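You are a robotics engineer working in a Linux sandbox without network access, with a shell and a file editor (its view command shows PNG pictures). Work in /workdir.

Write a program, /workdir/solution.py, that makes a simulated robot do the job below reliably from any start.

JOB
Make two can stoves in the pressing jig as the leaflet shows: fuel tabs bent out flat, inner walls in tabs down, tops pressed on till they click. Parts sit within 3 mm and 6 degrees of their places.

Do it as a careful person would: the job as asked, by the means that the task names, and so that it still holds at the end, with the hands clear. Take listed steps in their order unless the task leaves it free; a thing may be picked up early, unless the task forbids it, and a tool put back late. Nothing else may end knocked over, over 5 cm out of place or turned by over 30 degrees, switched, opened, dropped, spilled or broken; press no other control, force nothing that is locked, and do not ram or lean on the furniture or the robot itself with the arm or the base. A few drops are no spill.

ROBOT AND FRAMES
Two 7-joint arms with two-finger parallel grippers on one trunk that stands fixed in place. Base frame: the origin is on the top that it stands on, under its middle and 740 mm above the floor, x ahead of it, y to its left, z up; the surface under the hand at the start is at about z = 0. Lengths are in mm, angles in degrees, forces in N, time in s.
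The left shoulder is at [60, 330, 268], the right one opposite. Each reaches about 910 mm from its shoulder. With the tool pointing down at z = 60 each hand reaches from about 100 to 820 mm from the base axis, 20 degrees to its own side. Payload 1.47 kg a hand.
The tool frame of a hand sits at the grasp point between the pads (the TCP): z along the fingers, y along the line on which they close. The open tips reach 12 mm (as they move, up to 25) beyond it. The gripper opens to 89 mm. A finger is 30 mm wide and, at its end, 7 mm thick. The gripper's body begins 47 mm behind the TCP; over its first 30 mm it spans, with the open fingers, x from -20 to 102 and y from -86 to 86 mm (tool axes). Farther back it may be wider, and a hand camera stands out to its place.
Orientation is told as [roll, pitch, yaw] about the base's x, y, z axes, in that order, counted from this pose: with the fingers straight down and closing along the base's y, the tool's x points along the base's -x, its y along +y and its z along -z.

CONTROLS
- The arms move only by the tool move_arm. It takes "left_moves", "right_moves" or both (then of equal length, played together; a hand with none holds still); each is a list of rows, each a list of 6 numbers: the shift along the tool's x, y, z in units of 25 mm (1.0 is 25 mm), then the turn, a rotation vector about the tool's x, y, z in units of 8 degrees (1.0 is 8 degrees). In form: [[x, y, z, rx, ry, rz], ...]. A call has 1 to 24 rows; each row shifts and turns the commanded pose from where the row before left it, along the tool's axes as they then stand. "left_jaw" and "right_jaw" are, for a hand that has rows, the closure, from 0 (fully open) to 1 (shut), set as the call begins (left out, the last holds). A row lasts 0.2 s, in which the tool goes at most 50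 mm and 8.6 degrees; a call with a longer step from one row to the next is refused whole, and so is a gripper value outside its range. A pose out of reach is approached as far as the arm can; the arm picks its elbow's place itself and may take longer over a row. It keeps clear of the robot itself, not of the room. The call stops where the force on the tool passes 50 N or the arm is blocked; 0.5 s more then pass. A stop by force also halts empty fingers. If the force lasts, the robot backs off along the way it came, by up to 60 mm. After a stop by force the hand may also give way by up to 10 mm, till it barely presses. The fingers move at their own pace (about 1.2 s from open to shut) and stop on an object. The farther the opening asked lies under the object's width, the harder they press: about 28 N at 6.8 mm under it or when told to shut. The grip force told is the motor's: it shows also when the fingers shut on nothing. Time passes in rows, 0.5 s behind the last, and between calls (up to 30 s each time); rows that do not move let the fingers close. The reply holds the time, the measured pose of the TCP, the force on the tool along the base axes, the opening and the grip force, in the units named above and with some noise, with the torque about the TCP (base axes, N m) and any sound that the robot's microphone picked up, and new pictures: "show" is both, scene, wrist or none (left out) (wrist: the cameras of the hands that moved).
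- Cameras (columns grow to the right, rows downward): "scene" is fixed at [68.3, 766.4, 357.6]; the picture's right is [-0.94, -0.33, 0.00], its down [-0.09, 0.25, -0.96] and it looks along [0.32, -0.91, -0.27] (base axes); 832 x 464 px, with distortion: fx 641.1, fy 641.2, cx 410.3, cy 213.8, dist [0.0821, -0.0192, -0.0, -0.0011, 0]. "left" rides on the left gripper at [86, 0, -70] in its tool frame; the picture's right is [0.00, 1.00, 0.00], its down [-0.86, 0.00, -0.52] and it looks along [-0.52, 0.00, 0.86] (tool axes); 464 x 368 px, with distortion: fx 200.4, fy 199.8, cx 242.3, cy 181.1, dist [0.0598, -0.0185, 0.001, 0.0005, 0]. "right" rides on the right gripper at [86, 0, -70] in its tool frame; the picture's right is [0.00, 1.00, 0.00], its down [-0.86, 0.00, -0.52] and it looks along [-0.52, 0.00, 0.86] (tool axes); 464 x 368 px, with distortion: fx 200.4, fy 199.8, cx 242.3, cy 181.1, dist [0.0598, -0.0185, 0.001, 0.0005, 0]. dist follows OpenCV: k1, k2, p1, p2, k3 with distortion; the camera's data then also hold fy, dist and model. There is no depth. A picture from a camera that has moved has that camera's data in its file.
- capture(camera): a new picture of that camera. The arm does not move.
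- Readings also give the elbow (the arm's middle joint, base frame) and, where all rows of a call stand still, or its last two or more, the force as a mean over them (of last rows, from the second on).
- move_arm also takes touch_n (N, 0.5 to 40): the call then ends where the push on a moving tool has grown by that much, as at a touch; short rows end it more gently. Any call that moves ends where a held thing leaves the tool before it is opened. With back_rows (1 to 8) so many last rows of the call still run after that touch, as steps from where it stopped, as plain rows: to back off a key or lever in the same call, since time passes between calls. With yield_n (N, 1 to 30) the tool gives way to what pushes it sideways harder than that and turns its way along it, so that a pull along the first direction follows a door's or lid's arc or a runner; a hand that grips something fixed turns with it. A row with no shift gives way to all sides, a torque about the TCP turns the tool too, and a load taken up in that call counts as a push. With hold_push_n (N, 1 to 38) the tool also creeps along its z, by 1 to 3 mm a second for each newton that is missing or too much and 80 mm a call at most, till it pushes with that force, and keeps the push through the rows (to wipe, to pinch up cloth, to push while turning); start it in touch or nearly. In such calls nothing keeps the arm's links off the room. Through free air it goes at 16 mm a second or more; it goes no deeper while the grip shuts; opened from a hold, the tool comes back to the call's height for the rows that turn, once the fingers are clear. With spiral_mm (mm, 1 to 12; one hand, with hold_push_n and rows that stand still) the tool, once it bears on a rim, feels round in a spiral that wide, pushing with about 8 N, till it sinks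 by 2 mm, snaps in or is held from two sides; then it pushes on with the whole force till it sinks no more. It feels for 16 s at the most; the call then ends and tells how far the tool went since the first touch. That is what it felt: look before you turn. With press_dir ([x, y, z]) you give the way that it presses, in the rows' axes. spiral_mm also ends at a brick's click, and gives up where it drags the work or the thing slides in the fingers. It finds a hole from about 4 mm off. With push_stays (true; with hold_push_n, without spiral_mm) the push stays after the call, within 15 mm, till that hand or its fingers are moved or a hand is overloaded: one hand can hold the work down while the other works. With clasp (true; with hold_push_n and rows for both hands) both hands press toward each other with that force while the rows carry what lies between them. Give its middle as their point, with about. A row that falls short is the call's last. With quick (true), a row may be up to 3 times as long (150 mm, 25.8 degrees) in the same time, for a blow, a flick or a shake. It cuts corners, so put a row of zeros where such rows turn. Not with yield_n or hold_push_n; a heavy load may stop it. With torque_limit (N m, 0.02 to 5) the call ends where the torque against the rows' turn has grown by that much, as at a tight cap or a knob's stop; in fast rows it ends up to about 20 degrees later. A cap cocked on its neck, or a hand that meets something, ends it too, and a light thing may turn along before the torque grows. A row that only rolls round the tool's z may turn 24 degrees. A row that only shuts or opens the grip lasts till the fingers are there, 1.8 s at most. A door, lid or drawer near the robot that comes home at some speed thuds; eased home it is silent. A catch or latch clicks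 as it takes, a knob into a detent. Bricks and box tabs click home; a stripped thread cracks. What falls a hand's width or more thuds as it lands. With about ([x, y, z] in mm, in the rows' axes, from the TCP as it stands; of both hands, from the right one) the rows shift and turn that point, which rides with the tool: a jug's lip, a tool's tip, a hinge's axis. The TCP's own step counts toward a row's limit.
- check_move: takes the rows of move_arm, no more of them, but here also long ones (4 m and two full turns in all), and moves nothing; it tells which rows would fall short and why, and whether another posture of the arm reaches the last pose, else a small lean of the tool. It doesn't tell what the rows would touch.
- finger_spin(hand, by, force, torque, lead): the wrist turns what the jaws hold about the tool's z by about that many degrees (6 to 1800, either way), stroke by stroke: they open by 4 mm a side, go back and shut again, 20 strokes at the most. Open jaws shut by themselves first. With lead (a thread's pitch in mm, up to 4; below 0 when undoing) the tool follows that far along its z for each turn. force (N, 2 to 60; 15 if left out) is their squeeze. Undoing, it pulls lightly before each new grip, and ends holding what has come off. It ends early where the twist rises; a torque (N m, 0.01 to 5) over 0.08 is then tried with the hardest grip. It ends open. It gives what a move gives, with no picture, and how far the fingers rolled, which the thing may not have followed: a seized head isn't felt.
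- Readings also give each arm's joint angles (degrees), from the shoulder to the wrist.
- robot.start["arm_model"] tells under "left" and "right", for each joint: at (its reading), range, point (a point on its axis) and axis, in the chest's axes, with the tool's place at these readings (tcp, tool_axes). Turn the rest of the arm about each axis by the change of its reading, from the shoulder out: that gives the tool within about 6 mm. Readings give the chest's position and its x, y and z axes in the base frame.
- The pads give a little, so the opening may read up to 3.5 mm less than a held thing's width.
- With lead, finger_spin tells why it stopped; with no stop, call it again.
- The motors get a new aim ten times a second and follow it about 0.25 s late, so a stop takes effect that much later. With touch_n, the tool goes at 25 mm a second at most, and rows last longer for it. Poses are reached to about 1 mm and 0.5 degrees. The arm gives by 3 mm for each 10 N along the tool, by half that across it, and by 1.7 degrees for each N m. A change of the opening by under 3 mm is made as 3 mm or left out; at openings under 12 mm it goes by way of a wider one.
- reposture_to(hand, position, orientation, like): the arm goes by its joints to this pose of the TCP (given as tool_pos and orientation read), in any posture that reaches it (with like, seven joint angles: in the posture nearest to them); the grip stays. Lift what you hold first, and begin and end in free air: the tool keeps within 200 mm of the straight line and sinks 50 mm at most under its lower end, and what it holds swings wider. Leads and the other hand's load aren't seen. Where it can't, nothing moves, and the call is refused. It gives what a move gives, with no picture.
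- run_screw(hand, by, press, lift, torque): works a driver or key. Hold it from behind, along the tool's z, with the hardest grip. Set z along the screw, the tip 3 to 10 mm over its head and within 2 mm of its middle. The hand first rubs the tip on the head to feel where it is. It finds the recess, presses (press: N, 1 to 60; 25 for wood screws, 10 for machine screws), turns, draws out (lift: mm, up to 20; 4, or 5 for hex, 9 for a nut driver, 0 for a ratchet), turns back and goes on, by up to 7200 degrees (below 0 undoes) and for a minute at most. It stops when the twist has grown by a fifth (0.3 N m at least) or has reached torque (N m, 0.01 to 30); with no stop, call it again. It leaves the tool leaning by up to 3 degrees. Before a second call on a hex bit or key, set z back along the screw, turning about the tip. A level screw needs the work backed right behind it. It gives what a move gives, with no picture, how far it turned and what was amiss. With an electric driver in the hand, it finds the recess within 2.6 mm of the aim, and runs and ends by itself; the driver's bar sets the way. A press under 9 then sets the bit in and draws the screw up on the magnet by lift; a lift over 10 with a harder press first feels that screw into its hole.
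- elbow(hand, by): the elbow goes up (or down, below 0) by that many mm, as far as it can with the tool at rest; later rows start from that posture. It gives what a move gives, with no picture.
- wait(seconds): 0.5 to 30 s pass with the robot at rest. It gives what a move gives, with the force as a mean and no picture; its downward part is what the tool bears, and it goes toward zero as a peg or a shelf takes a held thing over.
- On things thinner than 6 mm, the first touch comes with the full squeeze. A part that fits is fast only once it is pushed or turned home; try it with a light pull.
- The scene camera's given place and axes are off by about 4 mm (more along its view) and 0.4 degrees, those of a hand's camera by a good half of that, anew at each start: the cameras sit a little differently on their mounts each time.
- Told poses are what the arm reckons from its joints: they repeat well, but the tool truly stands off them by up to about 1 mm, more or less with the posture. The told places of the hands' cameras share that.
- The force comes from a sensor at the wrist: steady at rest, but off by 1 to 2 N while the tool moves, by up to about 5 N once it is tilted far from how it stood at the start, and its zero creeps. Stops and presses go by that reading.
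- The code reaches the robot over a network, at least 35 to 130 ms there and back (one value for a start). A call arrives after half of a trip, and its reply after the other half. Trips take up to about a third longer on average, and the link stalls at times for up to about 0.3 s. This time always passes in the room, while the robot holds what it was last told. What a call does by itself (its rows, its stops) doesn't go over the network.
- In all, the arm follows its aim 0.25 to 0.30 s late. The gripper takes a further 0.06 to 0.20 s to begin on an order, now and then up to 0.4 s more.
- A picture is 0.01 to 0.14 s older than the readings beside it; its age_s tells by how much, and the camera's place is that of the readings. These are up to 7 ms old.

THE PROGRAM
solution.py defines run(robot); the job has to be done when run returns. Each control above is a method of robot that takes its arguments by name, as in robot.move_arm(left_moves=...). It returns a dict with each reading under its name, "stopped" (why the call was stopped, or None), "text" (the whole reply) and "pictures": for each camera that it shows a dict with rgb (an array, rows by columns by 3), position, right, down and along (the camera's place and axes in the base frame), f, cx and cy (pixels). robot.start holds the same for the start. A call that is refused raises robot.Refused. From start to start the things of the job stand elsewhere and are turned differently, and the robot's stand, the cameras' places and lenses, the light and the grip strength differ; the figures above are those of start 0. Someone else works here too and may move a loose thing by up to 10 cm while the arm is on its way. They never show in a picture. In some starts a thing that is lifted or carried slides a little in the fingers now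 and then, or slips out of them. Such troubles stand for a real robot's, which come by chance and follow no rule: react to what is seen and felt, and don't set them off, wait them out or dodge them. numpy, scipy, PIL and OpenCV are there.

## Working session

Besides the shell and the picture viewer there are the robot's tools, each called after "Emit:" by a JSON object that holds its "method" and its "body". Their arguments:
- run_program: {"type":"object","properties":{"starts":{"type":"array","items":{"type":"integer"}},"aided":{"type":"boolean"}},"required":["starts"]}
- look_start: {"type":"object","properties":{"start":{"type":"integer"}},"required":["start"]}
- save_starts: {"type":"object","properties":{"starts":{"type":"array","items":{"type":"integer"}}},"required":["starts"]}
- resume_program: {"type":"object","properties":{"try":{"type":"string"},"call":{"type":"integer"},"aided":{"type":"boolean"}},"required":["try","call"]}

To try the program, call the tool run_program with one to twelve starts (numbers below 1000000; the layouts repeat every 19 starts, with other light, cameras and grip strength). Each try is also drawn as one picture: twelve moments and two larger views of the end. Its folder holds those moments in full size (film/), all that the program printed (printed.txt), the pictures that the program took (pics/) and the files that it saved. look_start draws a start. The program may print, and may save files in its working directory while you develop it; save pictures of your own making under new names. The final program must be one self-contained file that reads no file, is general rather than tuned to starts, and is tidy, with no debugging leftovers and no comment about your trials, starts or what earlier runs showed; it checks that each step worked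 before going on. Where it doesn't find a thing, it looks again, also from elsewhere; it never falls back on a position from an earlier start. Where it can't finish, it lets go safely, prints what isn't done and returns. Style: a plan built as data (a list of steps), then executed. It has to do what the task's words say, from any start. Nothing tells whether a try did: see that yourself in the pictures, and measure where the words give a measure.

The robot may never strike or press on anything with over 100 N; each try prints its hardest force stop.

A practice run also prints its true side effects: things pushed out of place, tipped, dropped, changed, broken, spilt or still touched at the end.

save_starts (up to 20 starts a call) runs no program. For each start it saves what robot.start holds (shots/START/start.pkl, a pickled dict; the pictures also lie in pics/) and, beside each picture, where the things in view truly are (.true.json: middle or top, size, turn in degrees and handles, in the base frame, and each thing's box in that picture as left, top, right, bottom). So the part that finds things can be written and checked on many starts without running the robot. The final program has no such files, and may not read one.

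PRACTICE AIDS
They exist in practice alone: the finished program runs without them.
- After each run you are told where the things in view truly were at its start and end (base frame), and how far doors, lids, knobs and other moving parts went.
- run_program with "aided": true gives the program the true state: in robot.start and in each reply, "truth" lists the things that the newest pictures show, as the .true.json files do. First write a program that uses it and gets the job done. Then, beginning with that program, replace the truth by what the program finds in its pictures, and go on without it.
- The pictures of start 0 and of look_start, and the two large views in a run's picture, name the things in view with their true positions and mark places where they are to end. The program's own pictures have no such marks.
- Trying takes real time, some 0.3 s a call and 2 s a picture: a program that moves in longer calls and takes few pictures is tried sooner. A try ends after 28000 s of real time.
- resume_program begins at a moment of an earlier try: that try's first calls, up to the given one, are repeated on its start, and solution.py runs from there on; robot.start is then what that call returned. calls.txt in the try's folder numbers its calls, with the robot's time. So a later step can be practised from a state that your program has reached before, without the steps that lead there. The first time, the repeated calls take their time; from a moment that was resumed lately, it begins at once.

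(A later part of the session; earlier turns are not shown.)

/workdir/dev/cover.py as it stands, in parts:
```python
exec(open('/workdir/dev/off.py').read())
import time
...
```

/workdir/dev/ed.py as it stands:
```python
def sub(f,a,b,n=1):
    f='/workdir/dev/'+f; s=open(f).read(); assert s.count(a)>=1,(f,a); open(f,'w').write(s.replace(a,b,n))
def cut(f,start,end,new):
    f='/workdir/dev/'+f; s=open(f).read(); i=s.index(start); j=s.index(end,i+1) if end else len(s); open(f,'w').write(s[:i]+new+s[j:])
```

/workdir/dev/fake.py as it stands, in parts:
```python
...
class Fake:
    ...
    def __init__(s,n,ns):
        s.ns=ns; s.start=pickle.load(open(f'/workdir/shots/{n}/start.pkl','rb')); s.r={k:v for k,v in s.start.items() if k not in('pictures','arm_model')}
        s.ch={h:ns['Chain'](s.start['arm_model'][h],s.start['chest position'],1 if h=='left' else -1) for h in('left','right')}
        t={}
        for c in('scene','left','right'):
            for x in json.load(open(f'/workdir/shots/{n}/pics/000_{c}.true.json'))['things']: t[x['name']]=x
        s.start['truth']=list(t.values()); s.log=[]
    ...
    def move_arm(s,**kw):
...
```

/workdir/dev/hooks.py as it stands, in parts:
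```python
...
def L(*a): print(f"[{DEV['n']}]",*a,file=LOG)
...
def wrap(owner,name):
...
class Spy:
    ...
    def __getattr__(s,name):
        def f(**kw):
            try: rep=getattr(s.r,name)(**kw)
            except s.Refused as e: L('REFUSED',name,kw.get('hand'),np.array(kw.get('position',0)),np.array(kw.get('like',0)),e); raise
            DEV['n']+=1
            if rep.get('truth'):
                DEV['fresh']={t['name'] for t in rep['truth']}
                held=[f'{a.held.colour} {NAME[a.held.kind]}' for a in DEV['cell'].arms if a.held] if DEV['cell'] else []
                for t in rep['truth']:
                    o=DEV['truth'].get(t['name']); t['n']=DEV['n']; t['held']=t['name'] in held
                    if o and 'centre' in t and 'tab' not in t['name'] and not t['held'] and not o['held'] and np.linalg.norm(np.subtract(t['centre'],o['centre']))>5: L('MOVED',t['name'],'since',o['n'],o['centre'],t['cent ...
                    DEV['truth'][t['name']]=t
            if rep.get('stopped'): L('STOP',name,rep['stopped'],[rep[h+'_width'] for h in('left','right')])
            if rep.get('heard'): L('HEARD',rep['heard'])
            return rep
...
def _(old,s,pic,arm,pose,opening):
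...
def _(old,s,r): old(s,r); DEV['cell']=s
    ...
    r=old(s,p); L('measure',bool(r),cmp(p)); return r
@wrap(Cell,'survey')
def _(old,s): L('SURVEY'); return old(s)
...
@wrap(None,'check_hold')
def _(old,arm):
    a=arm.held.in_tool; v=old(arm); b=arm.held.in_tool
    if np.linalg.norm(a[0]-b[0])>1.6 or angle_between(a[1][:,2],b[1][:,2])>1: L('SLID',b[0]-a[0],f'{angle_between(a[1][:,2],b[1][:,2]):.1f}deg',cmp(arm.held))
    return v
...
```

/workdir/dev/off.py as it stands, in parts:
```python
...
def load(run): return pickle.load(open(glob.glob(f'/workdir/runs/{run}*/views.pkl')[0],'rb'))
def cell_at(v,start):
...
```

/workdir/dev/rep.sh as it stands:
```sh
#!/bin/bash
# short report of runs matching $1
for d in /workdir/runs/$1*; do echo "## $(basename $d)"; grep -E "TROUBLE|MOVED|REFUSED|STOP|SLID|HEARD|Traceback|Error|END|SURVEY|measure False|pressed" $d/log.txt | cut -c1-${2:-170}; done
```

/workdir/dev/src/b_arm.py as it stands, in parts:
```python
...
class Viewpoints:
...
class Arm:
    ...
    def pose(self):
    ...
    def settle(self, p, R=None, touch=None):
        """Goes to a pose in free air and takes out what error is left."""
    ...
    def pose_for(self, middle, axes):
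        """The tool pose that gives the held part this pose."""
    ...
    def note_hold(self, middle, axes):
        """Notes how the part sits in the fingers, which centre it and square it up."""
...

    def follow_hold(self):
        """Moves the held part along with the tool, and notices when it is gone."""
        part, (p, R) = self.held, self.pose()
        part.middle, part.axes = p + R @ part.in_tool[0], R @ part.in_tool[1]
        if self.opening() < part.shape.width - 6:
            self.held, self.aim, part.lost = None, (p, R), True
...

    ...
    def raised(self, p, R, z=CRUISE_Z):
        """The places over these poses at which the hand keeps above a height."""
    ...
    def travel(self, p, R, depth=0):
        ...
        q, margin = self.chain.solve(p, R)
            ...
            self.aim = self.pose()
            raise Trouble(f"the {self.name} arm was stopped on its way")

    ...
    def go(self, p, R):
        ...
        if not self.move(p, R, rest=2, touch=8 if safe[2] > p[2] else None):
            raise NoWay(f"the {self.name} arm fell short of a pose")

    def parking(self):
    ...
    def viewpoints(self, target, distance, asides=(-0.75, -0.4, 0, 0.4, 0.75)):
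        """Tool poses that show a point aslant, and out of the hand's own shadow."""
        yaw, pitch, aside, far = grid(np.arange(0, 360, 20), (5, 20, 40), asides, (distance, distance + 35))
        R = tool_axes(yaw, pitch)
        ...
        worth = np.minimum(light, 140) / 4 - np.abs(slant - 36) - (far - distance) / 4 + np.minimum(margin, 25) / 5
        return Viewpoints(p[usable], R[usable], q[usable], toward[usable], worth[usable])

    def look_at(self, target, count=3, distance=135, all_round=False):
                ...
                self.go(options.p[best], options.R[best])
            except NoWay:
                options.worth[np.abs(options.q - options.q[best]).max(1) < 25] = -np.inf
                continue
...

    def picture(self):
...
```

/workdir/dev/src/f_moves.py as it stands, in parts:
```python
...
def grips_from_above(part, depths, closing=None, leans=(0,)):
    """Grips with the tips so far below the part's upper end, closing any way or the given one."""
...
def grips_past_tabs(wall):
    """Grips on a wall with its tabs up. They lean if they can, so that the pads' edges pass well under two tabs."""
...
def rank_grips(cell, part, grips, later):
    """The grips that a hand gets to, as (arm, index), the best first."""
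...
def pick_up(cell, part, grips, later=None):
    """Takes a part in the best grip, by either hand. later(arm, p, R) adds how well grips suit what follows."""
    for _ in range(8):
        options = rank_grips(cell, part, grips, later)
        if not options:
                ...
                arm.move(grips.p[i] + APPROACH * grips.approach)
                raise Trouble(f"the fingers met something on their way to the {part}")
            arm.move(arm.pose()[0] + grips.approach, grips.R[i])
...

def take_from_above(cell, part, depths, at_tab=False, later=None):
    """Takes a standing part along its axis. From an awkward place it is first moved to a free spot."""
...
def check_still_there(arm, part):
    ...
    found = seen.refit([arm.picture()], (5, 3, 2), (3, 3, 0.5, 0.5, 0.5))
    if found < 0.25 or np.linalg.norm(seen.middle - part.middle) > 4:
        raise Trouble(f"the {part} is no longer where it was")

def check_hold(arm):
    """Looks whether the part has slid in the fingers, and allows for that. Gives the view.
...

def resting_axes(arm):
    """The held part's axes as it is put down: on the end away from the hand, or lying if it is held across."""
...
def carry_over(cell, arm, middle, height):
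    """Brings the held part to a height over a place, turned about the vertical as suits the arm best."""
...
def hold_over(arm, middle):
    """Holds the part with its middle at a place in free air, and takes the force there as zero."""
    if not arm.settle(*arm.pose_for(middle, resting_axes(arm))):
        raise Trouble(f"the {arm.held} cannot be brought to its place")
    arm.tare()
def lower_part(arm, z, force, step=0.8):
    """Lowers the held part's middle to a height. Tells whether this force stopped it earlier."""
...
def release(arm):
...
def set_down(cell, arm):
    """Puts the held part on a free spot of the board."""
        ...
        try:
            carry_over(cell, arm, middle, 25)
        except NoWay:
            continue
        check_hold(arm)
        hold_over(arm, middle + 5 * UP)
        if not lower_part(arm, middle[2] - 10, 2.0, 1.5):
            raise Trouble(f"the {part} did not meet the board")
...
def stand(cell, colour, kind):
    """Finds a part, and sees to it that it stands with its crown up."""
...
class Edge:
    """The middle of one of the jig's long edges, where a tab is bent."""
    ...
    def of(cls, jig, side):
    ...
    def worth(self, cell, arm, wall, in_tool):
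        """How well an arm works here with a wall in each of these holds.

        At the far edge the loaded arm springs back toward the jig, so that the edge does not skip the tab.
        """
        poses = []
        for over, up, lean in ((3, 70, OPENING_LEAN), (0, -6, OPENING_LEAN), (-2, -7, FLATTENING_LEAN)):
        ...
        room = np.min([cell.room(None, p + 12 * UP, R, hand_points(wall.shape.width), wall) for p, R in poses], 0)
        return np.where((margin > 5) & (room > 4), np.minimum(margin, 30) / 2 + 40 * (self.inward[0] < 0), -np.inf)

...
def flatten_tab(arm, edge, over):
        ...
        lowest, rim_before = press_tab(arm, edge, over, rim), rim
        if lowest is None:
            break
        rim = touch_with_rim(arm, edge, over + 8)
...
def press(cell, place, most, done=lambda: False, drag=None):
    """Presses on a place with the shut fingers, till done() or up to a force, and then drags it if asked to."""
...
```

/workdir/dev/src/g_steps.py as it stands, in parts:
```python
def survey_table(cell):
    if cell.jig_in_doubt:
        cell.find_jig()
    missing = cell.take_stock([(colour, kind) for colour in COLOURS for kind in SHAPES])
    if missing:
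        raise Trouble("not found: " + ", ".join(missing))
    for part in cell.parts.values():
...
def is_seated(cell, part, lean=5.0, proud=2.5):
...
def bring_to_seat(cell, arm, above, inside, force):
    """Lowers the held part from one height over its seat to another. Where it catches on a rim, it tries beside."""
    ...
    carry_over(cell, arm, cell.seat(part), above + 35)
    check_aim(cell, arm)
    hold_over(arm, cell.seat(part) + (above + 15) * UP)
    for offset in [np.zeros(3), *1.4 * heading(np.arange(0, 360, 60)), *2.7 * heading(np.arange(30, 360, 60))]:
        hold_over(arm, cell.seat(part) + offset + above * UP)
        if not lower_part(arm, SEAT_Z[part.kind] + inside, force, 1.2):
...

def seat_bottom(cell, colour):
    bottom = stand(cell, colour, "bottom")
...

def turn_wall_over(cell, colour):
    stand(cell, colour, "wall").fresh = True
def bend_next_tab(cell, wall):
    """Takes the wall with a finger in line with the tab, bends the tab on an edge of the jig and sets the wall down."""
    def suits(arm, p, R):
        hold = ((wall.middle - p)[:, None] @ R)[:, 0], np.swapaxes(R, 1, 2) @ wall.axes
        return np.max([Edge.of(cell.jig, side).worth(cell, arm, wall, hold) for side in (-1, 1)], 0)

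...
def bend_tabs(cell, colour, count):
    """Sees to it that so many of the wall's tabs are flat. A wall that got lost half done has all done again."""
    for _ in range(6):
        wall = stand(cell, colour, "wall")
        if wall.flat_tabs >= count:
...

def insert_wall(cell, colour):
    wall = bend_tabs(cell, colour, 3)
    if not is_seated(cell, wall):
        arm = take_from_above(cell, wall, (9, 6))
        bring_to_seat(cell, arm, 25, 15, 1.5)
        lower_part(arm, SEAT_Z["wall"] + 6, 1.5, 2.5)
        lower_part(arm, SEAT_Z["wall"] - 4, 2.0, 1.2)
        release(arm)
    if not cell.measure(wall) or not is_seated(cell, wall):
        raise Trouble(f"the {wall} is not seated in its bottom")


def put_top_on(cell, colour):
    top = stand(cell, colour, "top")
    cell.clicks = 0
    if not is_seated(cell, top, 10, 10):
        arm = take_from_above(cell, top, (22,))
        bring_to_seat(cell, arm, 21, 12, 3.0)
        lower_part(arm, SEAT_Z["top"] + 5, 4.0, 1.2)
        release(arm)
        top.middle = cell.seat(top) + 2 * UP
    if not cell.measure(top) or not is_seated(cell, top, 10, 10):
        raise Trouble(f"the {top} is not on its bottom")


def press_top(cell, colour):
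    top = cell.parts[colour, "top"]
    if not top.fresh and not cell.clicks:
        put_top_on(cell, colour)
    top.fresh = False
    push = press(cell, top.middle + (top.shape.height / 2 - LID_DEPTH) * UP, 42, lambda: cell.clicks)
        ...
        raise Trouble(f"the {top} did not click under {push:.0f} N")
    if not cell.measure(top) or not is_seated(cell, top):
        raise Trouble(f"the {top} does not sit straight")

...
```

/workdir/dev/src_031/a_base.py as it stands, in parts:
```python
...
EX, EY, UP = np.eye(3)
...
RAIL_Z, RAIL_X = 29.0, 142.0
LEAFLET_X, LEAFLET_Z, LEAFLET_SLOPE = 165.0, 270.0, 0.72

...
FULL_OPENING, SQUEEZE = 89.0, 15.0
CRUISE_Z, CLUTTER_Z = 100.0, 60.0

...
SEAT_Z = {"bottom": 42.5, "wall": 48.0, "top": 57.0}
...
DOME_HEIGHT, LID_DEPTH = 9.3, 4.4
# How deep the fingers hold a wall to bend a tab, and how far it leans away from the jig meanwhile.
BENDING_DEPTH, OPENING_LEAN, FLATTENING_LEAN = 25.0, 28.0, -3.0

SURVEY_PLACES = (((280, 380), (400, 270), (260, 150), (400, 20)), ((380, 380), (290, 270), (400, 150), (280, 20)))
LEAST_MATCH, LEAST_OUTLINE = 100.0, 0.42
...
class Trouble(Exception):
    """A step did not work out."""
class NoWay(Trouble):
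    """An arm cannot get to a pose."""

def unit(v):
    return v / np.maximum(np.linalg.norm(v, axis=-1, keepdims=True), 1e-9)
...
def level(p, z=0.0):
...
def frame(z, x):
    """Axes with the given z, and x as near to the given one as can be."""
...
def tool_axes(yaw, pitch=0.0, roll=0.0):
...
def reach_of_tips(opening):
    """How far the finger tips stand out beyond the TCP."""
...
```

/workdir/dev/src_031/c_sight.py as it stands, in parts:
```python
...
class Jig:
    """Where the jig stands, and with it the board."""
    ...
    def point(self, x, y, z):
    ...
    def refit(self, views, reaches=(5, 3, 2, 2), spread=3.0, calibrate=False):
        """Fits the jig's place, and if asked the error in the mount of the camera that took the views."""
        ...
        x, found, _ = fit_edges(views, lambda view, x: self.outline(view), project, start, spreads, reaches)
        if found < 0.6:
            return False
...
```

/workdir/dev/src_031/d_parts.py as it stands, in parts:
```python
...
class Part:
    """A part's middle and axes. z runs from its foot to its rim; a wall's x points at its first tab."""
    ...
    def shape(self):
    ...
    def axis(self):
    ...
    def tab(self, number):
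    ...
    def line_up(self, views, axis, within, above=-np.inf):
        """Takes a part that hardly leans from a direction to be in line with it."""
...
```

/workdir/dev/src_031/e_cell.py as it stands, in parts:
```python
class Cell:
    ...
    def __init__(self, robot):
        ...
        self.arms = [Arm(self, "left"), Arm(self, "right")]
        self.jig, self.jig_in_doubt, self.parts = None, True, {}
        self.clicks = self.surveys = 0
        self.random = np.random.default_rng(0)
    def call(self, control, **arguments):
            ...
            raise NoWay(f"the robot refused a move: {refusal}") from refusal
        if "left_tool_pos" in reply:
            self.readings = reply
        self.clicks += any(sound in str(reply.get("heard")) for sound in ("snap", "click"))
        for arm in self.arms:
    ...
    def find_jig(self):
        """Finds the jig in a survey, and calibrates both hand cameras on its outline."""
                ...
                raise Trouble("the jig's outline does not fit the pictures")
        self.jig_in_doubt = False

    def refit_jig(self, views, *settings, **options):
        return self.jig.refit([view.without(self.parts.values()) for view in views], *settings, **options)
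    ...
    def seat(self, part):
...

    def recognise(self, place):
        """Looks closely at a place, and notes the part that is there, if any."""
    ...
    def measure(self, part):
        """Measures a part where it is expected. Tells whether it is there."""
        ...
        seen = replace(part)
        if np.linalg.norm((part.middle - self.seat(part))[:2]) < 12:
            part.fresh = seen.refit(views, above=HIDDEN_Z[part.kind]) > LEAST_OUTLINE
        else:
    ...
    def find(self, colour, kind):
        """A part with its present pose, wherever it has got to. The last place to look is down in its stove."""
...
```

```bash
cd /workdir/dev && cp -r src src_032 && cat > /tmp/e3.py <<'E'
exec(open('/workdir/dev/ed.py').read())
A,B,C,D,Ce,F,G=['src/'+n+'.py' for n in('a_base','b_arm','c_sight','d_parts','e_cell','f_moves','g_steps')]
sub(A,'165.0, 270.0, 0.72','167.0, 270.0, 0.47')
sub(A,'CRUISE_Z, CLUTTER_Z = 100.0, 60.0','CRUISE_Z, CLUTTER_Z, VIEWING_Z = 100.0, 60.0, 52.0')
sub(A,'''BENDING_DEPTH, OPENING_LEAN, FLATTENING_LEAN = 25.0, 28.0, -3.0
''','''BENDING_DEPTH, OPENING_LEAN, FLATTENING_LEAN = 22.5, 28.0, -3.0
MOST_CREEP = 25.0
''')
sub(A,'''def unit(v):''','''class Bump(Trouble):
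    """A hand met something that was not known to be there."""


def unit(v):''')
sub(B,'''            raise Trouble(f"the {self.name} arm was stopped on its way")''','''            raise Bump(f"the {self.name} arm was stopped on its way")''')
sub(B,'''            raise NoWay(f"the {self.name} arm fell short of a pose")''','''            raise (Bump if self.cell.readings["stopped"] else NoWay)(f"the {self.name} arm fell short of a pose")''')
sub(B,'''"""Tool poses that show a point aslant, and out of the hand's own shadow."""''','''"""Tool poses that show a point aslant, out of the hand's own shadow, with the hand above loose parts."""''')
sub(B,'asides, (distance, distance + 35))','asides, distance + np.array([0, 20, 40]))')
sub(B,'''        return Viewpoints(p[usable]''','''        worth -= 3 * (self.raised(p, R, VIEWING_Z) - p)[:, 2]
        return Viewpoints(p[usable]''')
sub(B,'''            except NoWay:
                options.worth''','''            except (NoWay, Bump):
                options.worth''')
sub(B,'''    def follow_hold(self):''','''    def hold_depth(self):
        """How far the finger tips reach down a part that is held along its axis."""
        return self.held.shape.height / 2 + reach_of_tips(self.held.shape.width) - self.held.in_tool[0][2]

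    def follow_hold(self):''')
sub(C,'''        if found < 0.6:''','''        if found < (0.6 if calibrate else 0.45):''')
sub(Ce,'''        self.jig, self.jig_in_doubt, self.parts = None, True, {}
''','''        self.jig, self.jig_start_x, self.parts = None, None, {}
        self.jig_in_doubt, self.parts_in_doubt = True, False
''')
sub(Ce,'''        self.clicks += any''','''        self.parts_in_doubt |= bool(reply.get("stopped"))
        self.clicks += any''')
sub(Ce,'''        self.jig_in_doubt = False

''','''        self.jig_in_doubt, self.jig_start_x = False, self.jig_start_x or self.jig.middle[0]

''')
sub(Ce,'''    def recognise(self, place):''','''    def in_stove(self, part):
        return np.linalg.norm((part.middle - self.seat(part))[:2]) < 12

    def recognise(self, place):''')
sub(Ce,'''        if np.linalg.norm((part.middle - self.seat(part))[:2]) < 12:
            part.fresh''','''        if self.in_stove(part):
            part.fresh''')
open('/workdir/dev/'+Ce,'a').write('''

    def look_again(self):
        """Finds the loose parts anew, after a hand has met something."""
        try:
            for part in [part for part in self.parts.values() if not self.in_stove(part)]:
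                part.fresh = False
                self.find(part.colour, part.kind)
        finally:
            self.parts_in_doubt = False
''')
sub(F,'''raise Trouble(f"the fingers met something''','''raise Bump(f"the fingers met something''')
sub(F,'part.middle) > 4:','part.middle) > 6:')
cut(F,'def check_hold','def resting_axes','''def check_hold(arm, view):
    """Looks whether the part has slid in the fingers, and allows for that. Tells whether it was made out.

    One picture tells distance less well than direction, so a small shift along the line of sight counts less.
    """
    part, fits = arm.held, []
    for reaches, tilt in (((7, 5, 3), 4), ((7, 5, 3, 2), 0.01), ((14, 10, 7, 5, 3), 0.01)):
        seen = replace(part)
        seen.refit([view], reaches, (4, 4, 4, tilt, tilt))
        fits.append((seen.refit([view], (3, 2, 2), (2, 2, 2, 3, 3)), seen))
    found, seen = max(fits, key=lambda fit: fit[0] - 0.02 * np.linalg.norm(fit[1].middle - part.middle))
    if found > LEAST_OUTLINE:
        seen.line_up([view], part.axis, 4.5)
        ray = unit(part.middle - view.place)
        farther = (seen.middle - part.middle) @ ray
        arm.note_hold(seen.middle - 0.7 * farther * (abs(farther) < 3.5) * ray, seen.axes)
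    return found > LEAST_OUTLINE


def check_aim(cell, arm):
    """Corrects the hold and the jig's place by a last look, since the board is loose."""
    view = arm.picture()
    if not check_hold(arm, view):
        raise Trouble(f"the {arm.held} does not sit in the fingers as it should")
    if not cell.refit_jig([view], spread=1.5):
        cell.jig_in_doubt = True
        raise Trouble("the jig is no longer where it was")


''')
sub(F,'''    if not arm.settle(*arm.pose_for(middle, resting_axes(arm))):
        raise Trouble(f"the {arm.held} cannot be brought to its place")''','''    if not arm.settle(*arm.pose_for(middle, resting_axes(arm)), touch=5):
        raise Bump(f"the {arm.held} cannot be brought to its place")''')
sub(F,'''            carry_over(cell, arm, middle, 25)
        except NoWay:
            continue
        check_hold(arm)
        hold_over(arm, middle + 5 * UP)
''','''            carry_over(cell, arm, middle, 25)
            check_hold(arm, arm.picture())
            hold_over(arm, middle + 7 * UP)
        except (NoWay, Bump):
            continue
''')
sub(F,'''        At the far edge the loaded arm springs back toward the jig, so that the edge does not skip the tab.
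''','''        At the far edge the loaded arm springs back toward the jig, so that the edge does not skip the tab.
        Work there draws the board toward the robot, so the near edge takes over if the board has crept far.
''')
sub(F,'''        return np.where((margin > 5) & (room > 4), np.minimum(margin, 30) / 2 + 40 * (self.inward[0] < 0), -np.inf)''','''        favoured = (self.inward[0] < 0) == (cell.jig_start_x - cell.jig.middle[0] < MOST_CREEP)
        return np.where((margin > 5) & (room > 4), np.minimum(margin, 30) / 2 + 40 * favoured, -np.inf)''')
sub(F,'''        if lowest is None:
            break''','''        if lowest is None or rim - lowest < 4:
            break''')
cut(G,'def seat_bottom','def turn_wall_over','''def confirm(cell, part, lean=5.0, proud=2.5):
    if not cell.measure(part) or not is_seated(cell, part, lean, proud):
        raise Trouble(f"the {part} does not sit in its place")


def seat_bottom(cell, colour):
    bottom = stand(cell, colour, "bottom")
    if not is_seated(cell, bottom, 8, 4):
        arm = take_from_above(cell, bottom, (13, 9.5, 6.5))
        bring_to_seat(cell, arm, 14, 5, 4.0)
        lower_part(arm, SEAT_Z["bottom"] - 5, 3.0, 1.0)
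        release(arm)
        confirm(cell, bottom, 8, 4)
    if not is_seated(cell, bottom, 1.8):
        press(cell, bottom.middle - (bottom.shape.height / 2 - DOME_HEIGHT) * UP, 4, drag=4.5 * unit(level(bottom.axis)))
        confirm(cell, bottom)


''')
sub(G,'''        check_aim(cell, arm)
        edge = Edge.of''','''        check_aim(cell, arm)
        if abs(arm.hold_depth() - BENDING_DEPTH) > 5.5 or abs(wall.in_tool[0][0]) > 7:
            return set_down(cell, arm)
        edge = Edge.of''')
sub(G,'''bends the tab on an edge of the jig and sets the wall down."""''','''bends the tab on an edge of the jig and sets the wall down.

    If the wall has slid too far in the fingers, it is set down unbent, to be taken afresh.
    """''')
sub(G,'''    for _ in range(6):
        wall = stand''','''    for _ in range(8):
        wall = stand''')
cut(G,'def insert_wall','def press_top','''def insert_wall(cell, colour):
    if not cell.in_stove(cell.parts[colour, "wall"]):
        seat_bottom(cell, colour)
    wall = bend_tabs(cell, colour, 3)
    if not is_seated(cell, wall):
        arm = take_from_above(cell, wall, (9, 6))
        bring_to_seat(cell, arm, 25, 15, 1.5)
        lower_part(arm, SEAT_Z["wall"] + 6, 1.5, 2.5)
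        lower_part(arm, SEAT_Z["wall"] - 4, 2.0, 1.2)
        release(arm)
        confirm(cell, wall)


def put_top_on(cell, colour):
    if not cell.in_stove(cell.parts[colour, "top"]):
        cell.parts[colour, "wall"].fresh = False
        insert_wall(cell, colour)
    top = stand(cell, colour, "top")
    cell.clicks = 0
    if not is_seated(cell, top, 10, 10):
        arm = take_from_above(cell, top, (22,))
        bring_to_seat(cell, arm, 21, 12, 3.0)
        lower_part(arm, SEAT_Z["top"] + 5, 4.0, 1.2)
        release(arm)
        top.middle = cell.seat(top) + 2 * UP
        confirm(cell, top, 10, 10)
    top.fresh = True


''')
sub(G,'''    if not cell.measure(top) or not is_seated(cell, top):
        raise Trouble(f"the {top} does not sit straight")''','''    confirm(cell, top)''')
sub(G,'''                cell.find_jig()
            step''','''                cell.find_jig()
            if cell.parts_in_doubt:
                cell.look_again()
            step''')
sub('hooks.py',"L('STOP',name,rep['stopped'],[rep[h+'_width'] for h in('left','right')])","L('STOP',name,rep['stopped'][:75],[(rep[h+'_tool_pos'],rep[h+'_orientation'],rep[h+'_contact_force']) for h in('left','right') if h+'_moves' in kw or kw.get('hand')==h])")
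sub('hooks.py',"""def _(old,arm):
    a=arm.held.in_tool; v=old(arm);""","""def _(old,arm,view):
    a=arm.held.in_tool; v=old(arm,view); v or L('HOLD UNSEEN');""")
sub('hooks.py',"@wrap(Cell,'survey')","@wrap(Cell,'look_again')\ndef _(old,s): L('LOOKAGAIN'); return old(s)\n@wrap(Cell,'survey')")
sub('rep.sh','SURVEY|','SURVEY|UNSEEN|LOOKAGAIN|')
E
python3 /tmp/e3.py && ./build.sh hooks.py && cat src/g_steps.py | sed -n 28,135p
```

```text
1750 ../solution.py


def confirm(cell, part, lean=5.0, proud=2.5):
    if not cell.measure(part) or not is_seated(cell, part, lean, proud):
        raise Trouble(f"the {part} does not sit in its place")


def seat_bottom(cell, colour):
    bottom = stand(cell, colour, "bottom")
    if not is_seated(cell, bottom, 8, 4):
        arm = take_from_above(cell, bottom, (13, 9.5, 6.5))
        bring_to_seat(cell, arm, 14, 5, 4.0)
        lower_part(arm, SEAT_Z["bottom"] - 5, 3.0, 1.0)
        release(arm)
        confirm(cell, bottom, 8, 4)
    if not is_seated(cell, bottom, 1.8):
        press(cell, bottom.middle - (bottom.shape.height / 2 - DOME_HEIGHT) * UP, 4, drag=4.5 * unit(level(bottom.axis)))
        confirm(cell, bottom)


def turn_wall_over(cell, colour):
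    stand(cell, colour, "wall").fresh = True


def bend_next_tab(cell, wall):
    """Takes the wall with a finger in line with the tab, bends the tab on an edge of the jig and sets the wall down.

    If the wall has slid too far in the fingers, it is set down unbent, to be taken afresh.
    """
    def suits(arm, p, R):
        hold = ((wall.middle - p)[:, None] @ R)[:, 0], np.swapaxes(R, 1, 2) @ wall.axes
        return np.max([Edge.of(cell.jig, side).worth(cell, arm, wall, hold) for side in (-1, 1)], 0)

    arm = take_from_above(cell, wall, (BENDING_DEPTH,), at_tab=True, later=suits)
    hold = wall.in_tool[0][None], wall.in_tool[1][None]
    side = max((-1, 1), key=lambda side: Edge.of(cell.jig, side).worth(cell, arm, wall, hold)[0])
    for _ in range(3):
        arm.go(*Edge.of(cell.jig, side).tool_pose(arm, 3, 45, OPENING_LEAN))
        check_aim(cell, arm)
        if abs(arm.hold_depth() - BENDING_DEPTH) > 5.5 or abs(wall.in_tool[0][0]) > 7:
            return set_down(cell, arm)
        edge = Edge.of(cell.jig, side)
        flat = flatten_tab(arm, edge, open_tab(arm, edge))
        arm.move(arm.aim[0] + 30 * UP, step=10)
        if flat:
            wall.flat_tabs += 1
            return set_down(cell, arm)
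    raise Trouble(f"a tab of the {wall} does not go flat")


def bend_tabs(cell, colour, count):
    """Sees to it that so many of the wall's tabs are flat. A wall that got lost half done has all done again."""
    for _ in range(8):
        wall = stand(cell, colour, "wall")
        if wall.flat_tabs >= count:
            wall.fresh = True
            return wall
        bend_next_tab(cell, wall)
    raise Trouble(f"the tabs of the {wall} are not all flat")


def insert_wall(cell, colour):
    if not cell.in_stove(cell.parts[colour, "wall"]):
        seat_bottom(cell, colour)
    wall = bend_tabs(cell, colour, 3)
    if not is_seated(cell, wall):
        arm = take_from_above(cell, wall, (9, 6))
        bring_to_seat(cell, arm, 25, 15, 1.5)
        lower_part(arm, SEAT_Z["wall"] + 6, 1.5, 2.5)
        lower_part(arm, SEAT_Z["wall"] - 4, 2.0, 1.2)
        release(arm)
        confirm(cell, wall)


def put_top_on(cell, colour):
    if not cell.in_stove(cell.parts[colour, "top"]):
        cell.parts[colour, "wall"].fresh = False
        insert_wall(cell, colour)
    top = stand(cell, colour, "top")
    cell.clicks = 0
    if not is_seated(cell, top, 10, 10):
        arm = take_from_above(cell, top, (22,))
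        bring_to_seat(cell, arm, 21, 12, 3.0)
        lower_part(arm, SEAT_Z["top"] + 5, 4.0, 1.2)
        release(arm)
        top.middle = cell.seat(top) + 2 * UP
        confirm(cell, top, 10, 10)
    top.fresh = True


def press_top(cell, colour):
    top = cell.parts[colour, "top"]
    if not top.fresh and not cell.clicks:
        put_top_on(cell, colour)
    top.fresh = False
    push = press(cell, top.middle + (top.shape.height / 2 - LID_DEPTH) * UP, 42, lambda: cell.clicks)
    if not cell.clicks:
        raise Trouble(f"the {top} did not click under {push:.0f} N")
    confirm(cell, top)


def park_hands(cell):
    for arm in cell.arms:
        arm.park()


PLAN = [("find the jig and the parts", survey_table)]
PLAN += [(f"seat the {colour} bottom in its well", seat_bottom, colour) for colour in COLOURS]
```

```bash
cd /workdir/dev && cat > /tmp/e4.py <<'E'
exec(open('/workdir/dev/ed.py').read())
sub('src/g_steps.py','''        cell.parts[colour, "wall"].fresh = False
''','')
E
python3 /tmp/e4.py; cat > mkinject.py <<'E'
"""usage: mkinject.py "{start:[(step words, nth hold, calls after)]}" -> inject.py (dev-only recovery test)"""
import sys,pickle
plan=eval(sys.argv[1]); d={}
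for n,l in plan.items():
    s=pickle.load(open(f'/workdir/shots/{n}/start.pkl','rb')); d[tuple(round(x) for x in s['left_tool_pos'])]=l
open('/workdir/dev/inject.py','w').write(f'''INJECT={d!r}
DEV['holds']={{}}; DEV['due']=None
@wrap(Arm,'take_hold')
def _(old,s,p):
    old(s,p); w=DEV['step']; DEV['holds'][w]=DEV['holds'].get(w,0)+1
    plan=[l for k,l in INJECT.items() if np.linalg.norm(np.subtract(k,s.cell.robot.start['left_tool_pos']))<2.5]
    for words,nth,k in plan[0] if plan else []:
        if words in w and nth==DEV['holds'][w]: DEV['due']=[s,k]
@wrap(Cell,'call')
def _(old,s,control,**kw):
    rep=old(s,control,**kw); d=DEV['due']
    if d and d[0].held and (kw.get('hand')==d[0].name or d[0].name+'_moves' in kw):
        d[1]-=1
        if d[1]<=0:
            a=d[0]; DEV['due']=None; L('INJECTED DROP',a.held,a.held.middle); w=a.held.shape.width
            s.robot.move_arm(**{{a.name+'_moves':[[0.]*6],a.name+'_jaw':1-(w+16)/89}})
            return old(s,'move_arm',**{{a.name+'_moves':[[0.]*6],a.name+'_jaw':1-(w-15)/89}})
    return rep
''')
E
python3 mkinject.py "{0:[('green bottom in',1,2),('green top on',1,2)],3:[('yellow bottom in',1,3),('yellow top on',1,3)],4:[('turn the green',1,2),('turn the yellow',1,3)],5:[('tab 2 of the green',1,2),('put the yellow wall',1,3)],6:[('turn the green',2,2),('green top on',1,1)],8:[('tab 1 of the yellow',1,3),('yellow top on',1,2)],1:[('green bottom in',1,3),('put the green wall',1,2)],10:[('yellow bottom in',1,2),('turn the yellow',1,1),('green top on',1,3)]}" && sed -i 's/SURVEY|/SURVEY|INJECTED|/' rep.sh && ./build.sh hooks.py inject.py && head -c 700 inject.py
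cat > /tmp/t9.py <<'E'
exec(open('/workdir/dev/off.py').read())
import time
V=load('032_start16'); v=[v for v in V if v['n']>180][0]; c=cell_at(v,16)
for a in c.arms: c.readings=c.robot.put(a.name,a.parking(),tool_axes(90*a.side)); a.aim=a.pose()
for k,p in c.parts.items():
    t=time.time(); n=[len(a.viewpoints(p.middle+8*UP,135).p) for a in c.arms]; hi=[int((a.raised(o.p,o.R,52)[:,2]<=o.p[:,2]).sum()) for a in c.arms for o in [a.viewpoints(p.middle+8*UP,135)]]
    g=grips_past_tabs(p) if p.kind=='wall' else grips_from_above(p,(13,9.5,6.5) if p.kind=='bottom' else (22,))
    print(k,p.middle,n,hi,len(rank_grips(c,p,g,None)),round(time.time()-t,1))
c.jig_start_x=c.jig.middle[0]
w=Part('wall','green',c.jig.point(60,210,27.),frame(-UP,EX)); g=grips_from_above(w,(22.5,),w.tab(0))
hold=((w.middle-g.p)[:,None]@g.R)[:,0],np.swapaxes(g.R,1,2)@w.axes
for jx in(335,285):
  for jy in(-155,45):
    c.jig=Jig(np.array([jx,jy,0.]),0.,1); c.jig_start_x=jx; c.parts={}
    print(jx,jy,[(a.name,s,Edge.of(c.jig,s).worth(c,a,w,hold)[::3]) for a in c.arms for s in(-1,1)])
E
python3 /tmp/t9.py
```

```text
1769 ../solution.py
INJECT={(403, 229, 270): [('green bottom in', 1, 2), ('green top on', 1, 2)], (426, 256, 282): [('yellow bottom in', 1, 3), ('yellow top on', 1, 3)], (460, 373, 257): [('turn the green', 1, 2), ('turn the yellow', 1, 3)], (370, 278, 334): [('tab 2 of the green', 1, 2), ('put the yellow wall', 1, 3)], (438, 151, 278): [('turn the green', 2, 2), ('green top on', 1, 1)], (380, 346, 291): [('tab 1 of the yellow', 1, 3), ('yellow top on', 1, 2)], (381, 88, 321): [('green bottom in', 1, 3), ('put the green wall', 1, 2)], (371, 123, 318): [('yellow bottom in', 1, 2), ('turn the yellow', 1, 1), ('green top on', 1, 3)]}
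DEV['holds']={}; DEV['due']=None
@wrap(Arm,'take_hold')
def _(old,s,p):
    old(s('green', 'top') [315.1 213.8  26.3] [380, 351] [273, 249] 138 2.0
('yellow', 'top') [ 334.8 -454.3   26.4] [93, 420] [55, 306] 69 1.9
('green', 'bottom') [ 446.1 -288.4   22.3] [162, 285] [159, 248] 72 2.1
('yellow', 'bottom') [ 439.5 -156.7   22.6] [267, 286] [263, 282] 248 2.2
('yellow', 'wall') [ 192.9 -337.8   27. ] [118, 146] [90, 102] 150 2.4
('green', 'wall') [227.2  47.4  26.8] [375, 405] [297, 308] 216 2.4
335 -155 [('left', -1, array([-inf, -inf])), ('left', 1, array([54., 55.])), ('right', -1, array([-inf, -inf])), ('right', 1, array([55., 55.]))]
335 45 [('left', -1, array([10.6, -inf])), ('left', 1, array([55., 55.])), ('right', -1, array([-inf,   8.])), ('right', 1, array([55., 55.]))]
285 -155 [('left', -1, array([-inf, -inf])), ('left', 1, array([51.7, 55. ])), ('right', -1, array([-inf, -inf])), ('right', 1, array([52.7, 52.7]))]
285 45 [('left', -1, array([-inf, -inf])), ('left', 1, array([55., 55.])), ('right', -1, array([-inf, -inf])), ('right', 1, array([55. , 54.9]))]
```

```bash
cd /workdir/dev && cat > /tmp/e5.py <<'E'
exec(open('/workdir/dev/ed.py').read())
A,Ce,F='src/a_base.py','src/e_cell.py','src/f_moves.py'
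sub(A,'MOST_CREEP = 25.0\n','')
sub(Ce,'''        self.jig, self.jig_start_x, self.parts = None, None, {}''','''        self.jig, self.parts = None, {}''')
sub(Ce,'''self.jig_in_doubt, self.jig_start_x = False, self.jig_start_x or self.jig.middle[0]''','self.jig_in_doubt = False')
sub(F,'''        Work there draws the board toward the robot, so the near edge takes over if the board has crept far.
''','')
sub(F,'''        favoured = (self.inward[0] < 0) == (cell.jig_start_x - cell.jig.middle[0] < MOST_CREEP)
''','')
sub(F,'40 * favoured','40 * (self.inward[0] < 0)')
E
python3 /tmp/e5.py && ./build.sh hooks.py inject.py && grep -n -i creep src/*.py
```

```text
1766 ../solution.py
```

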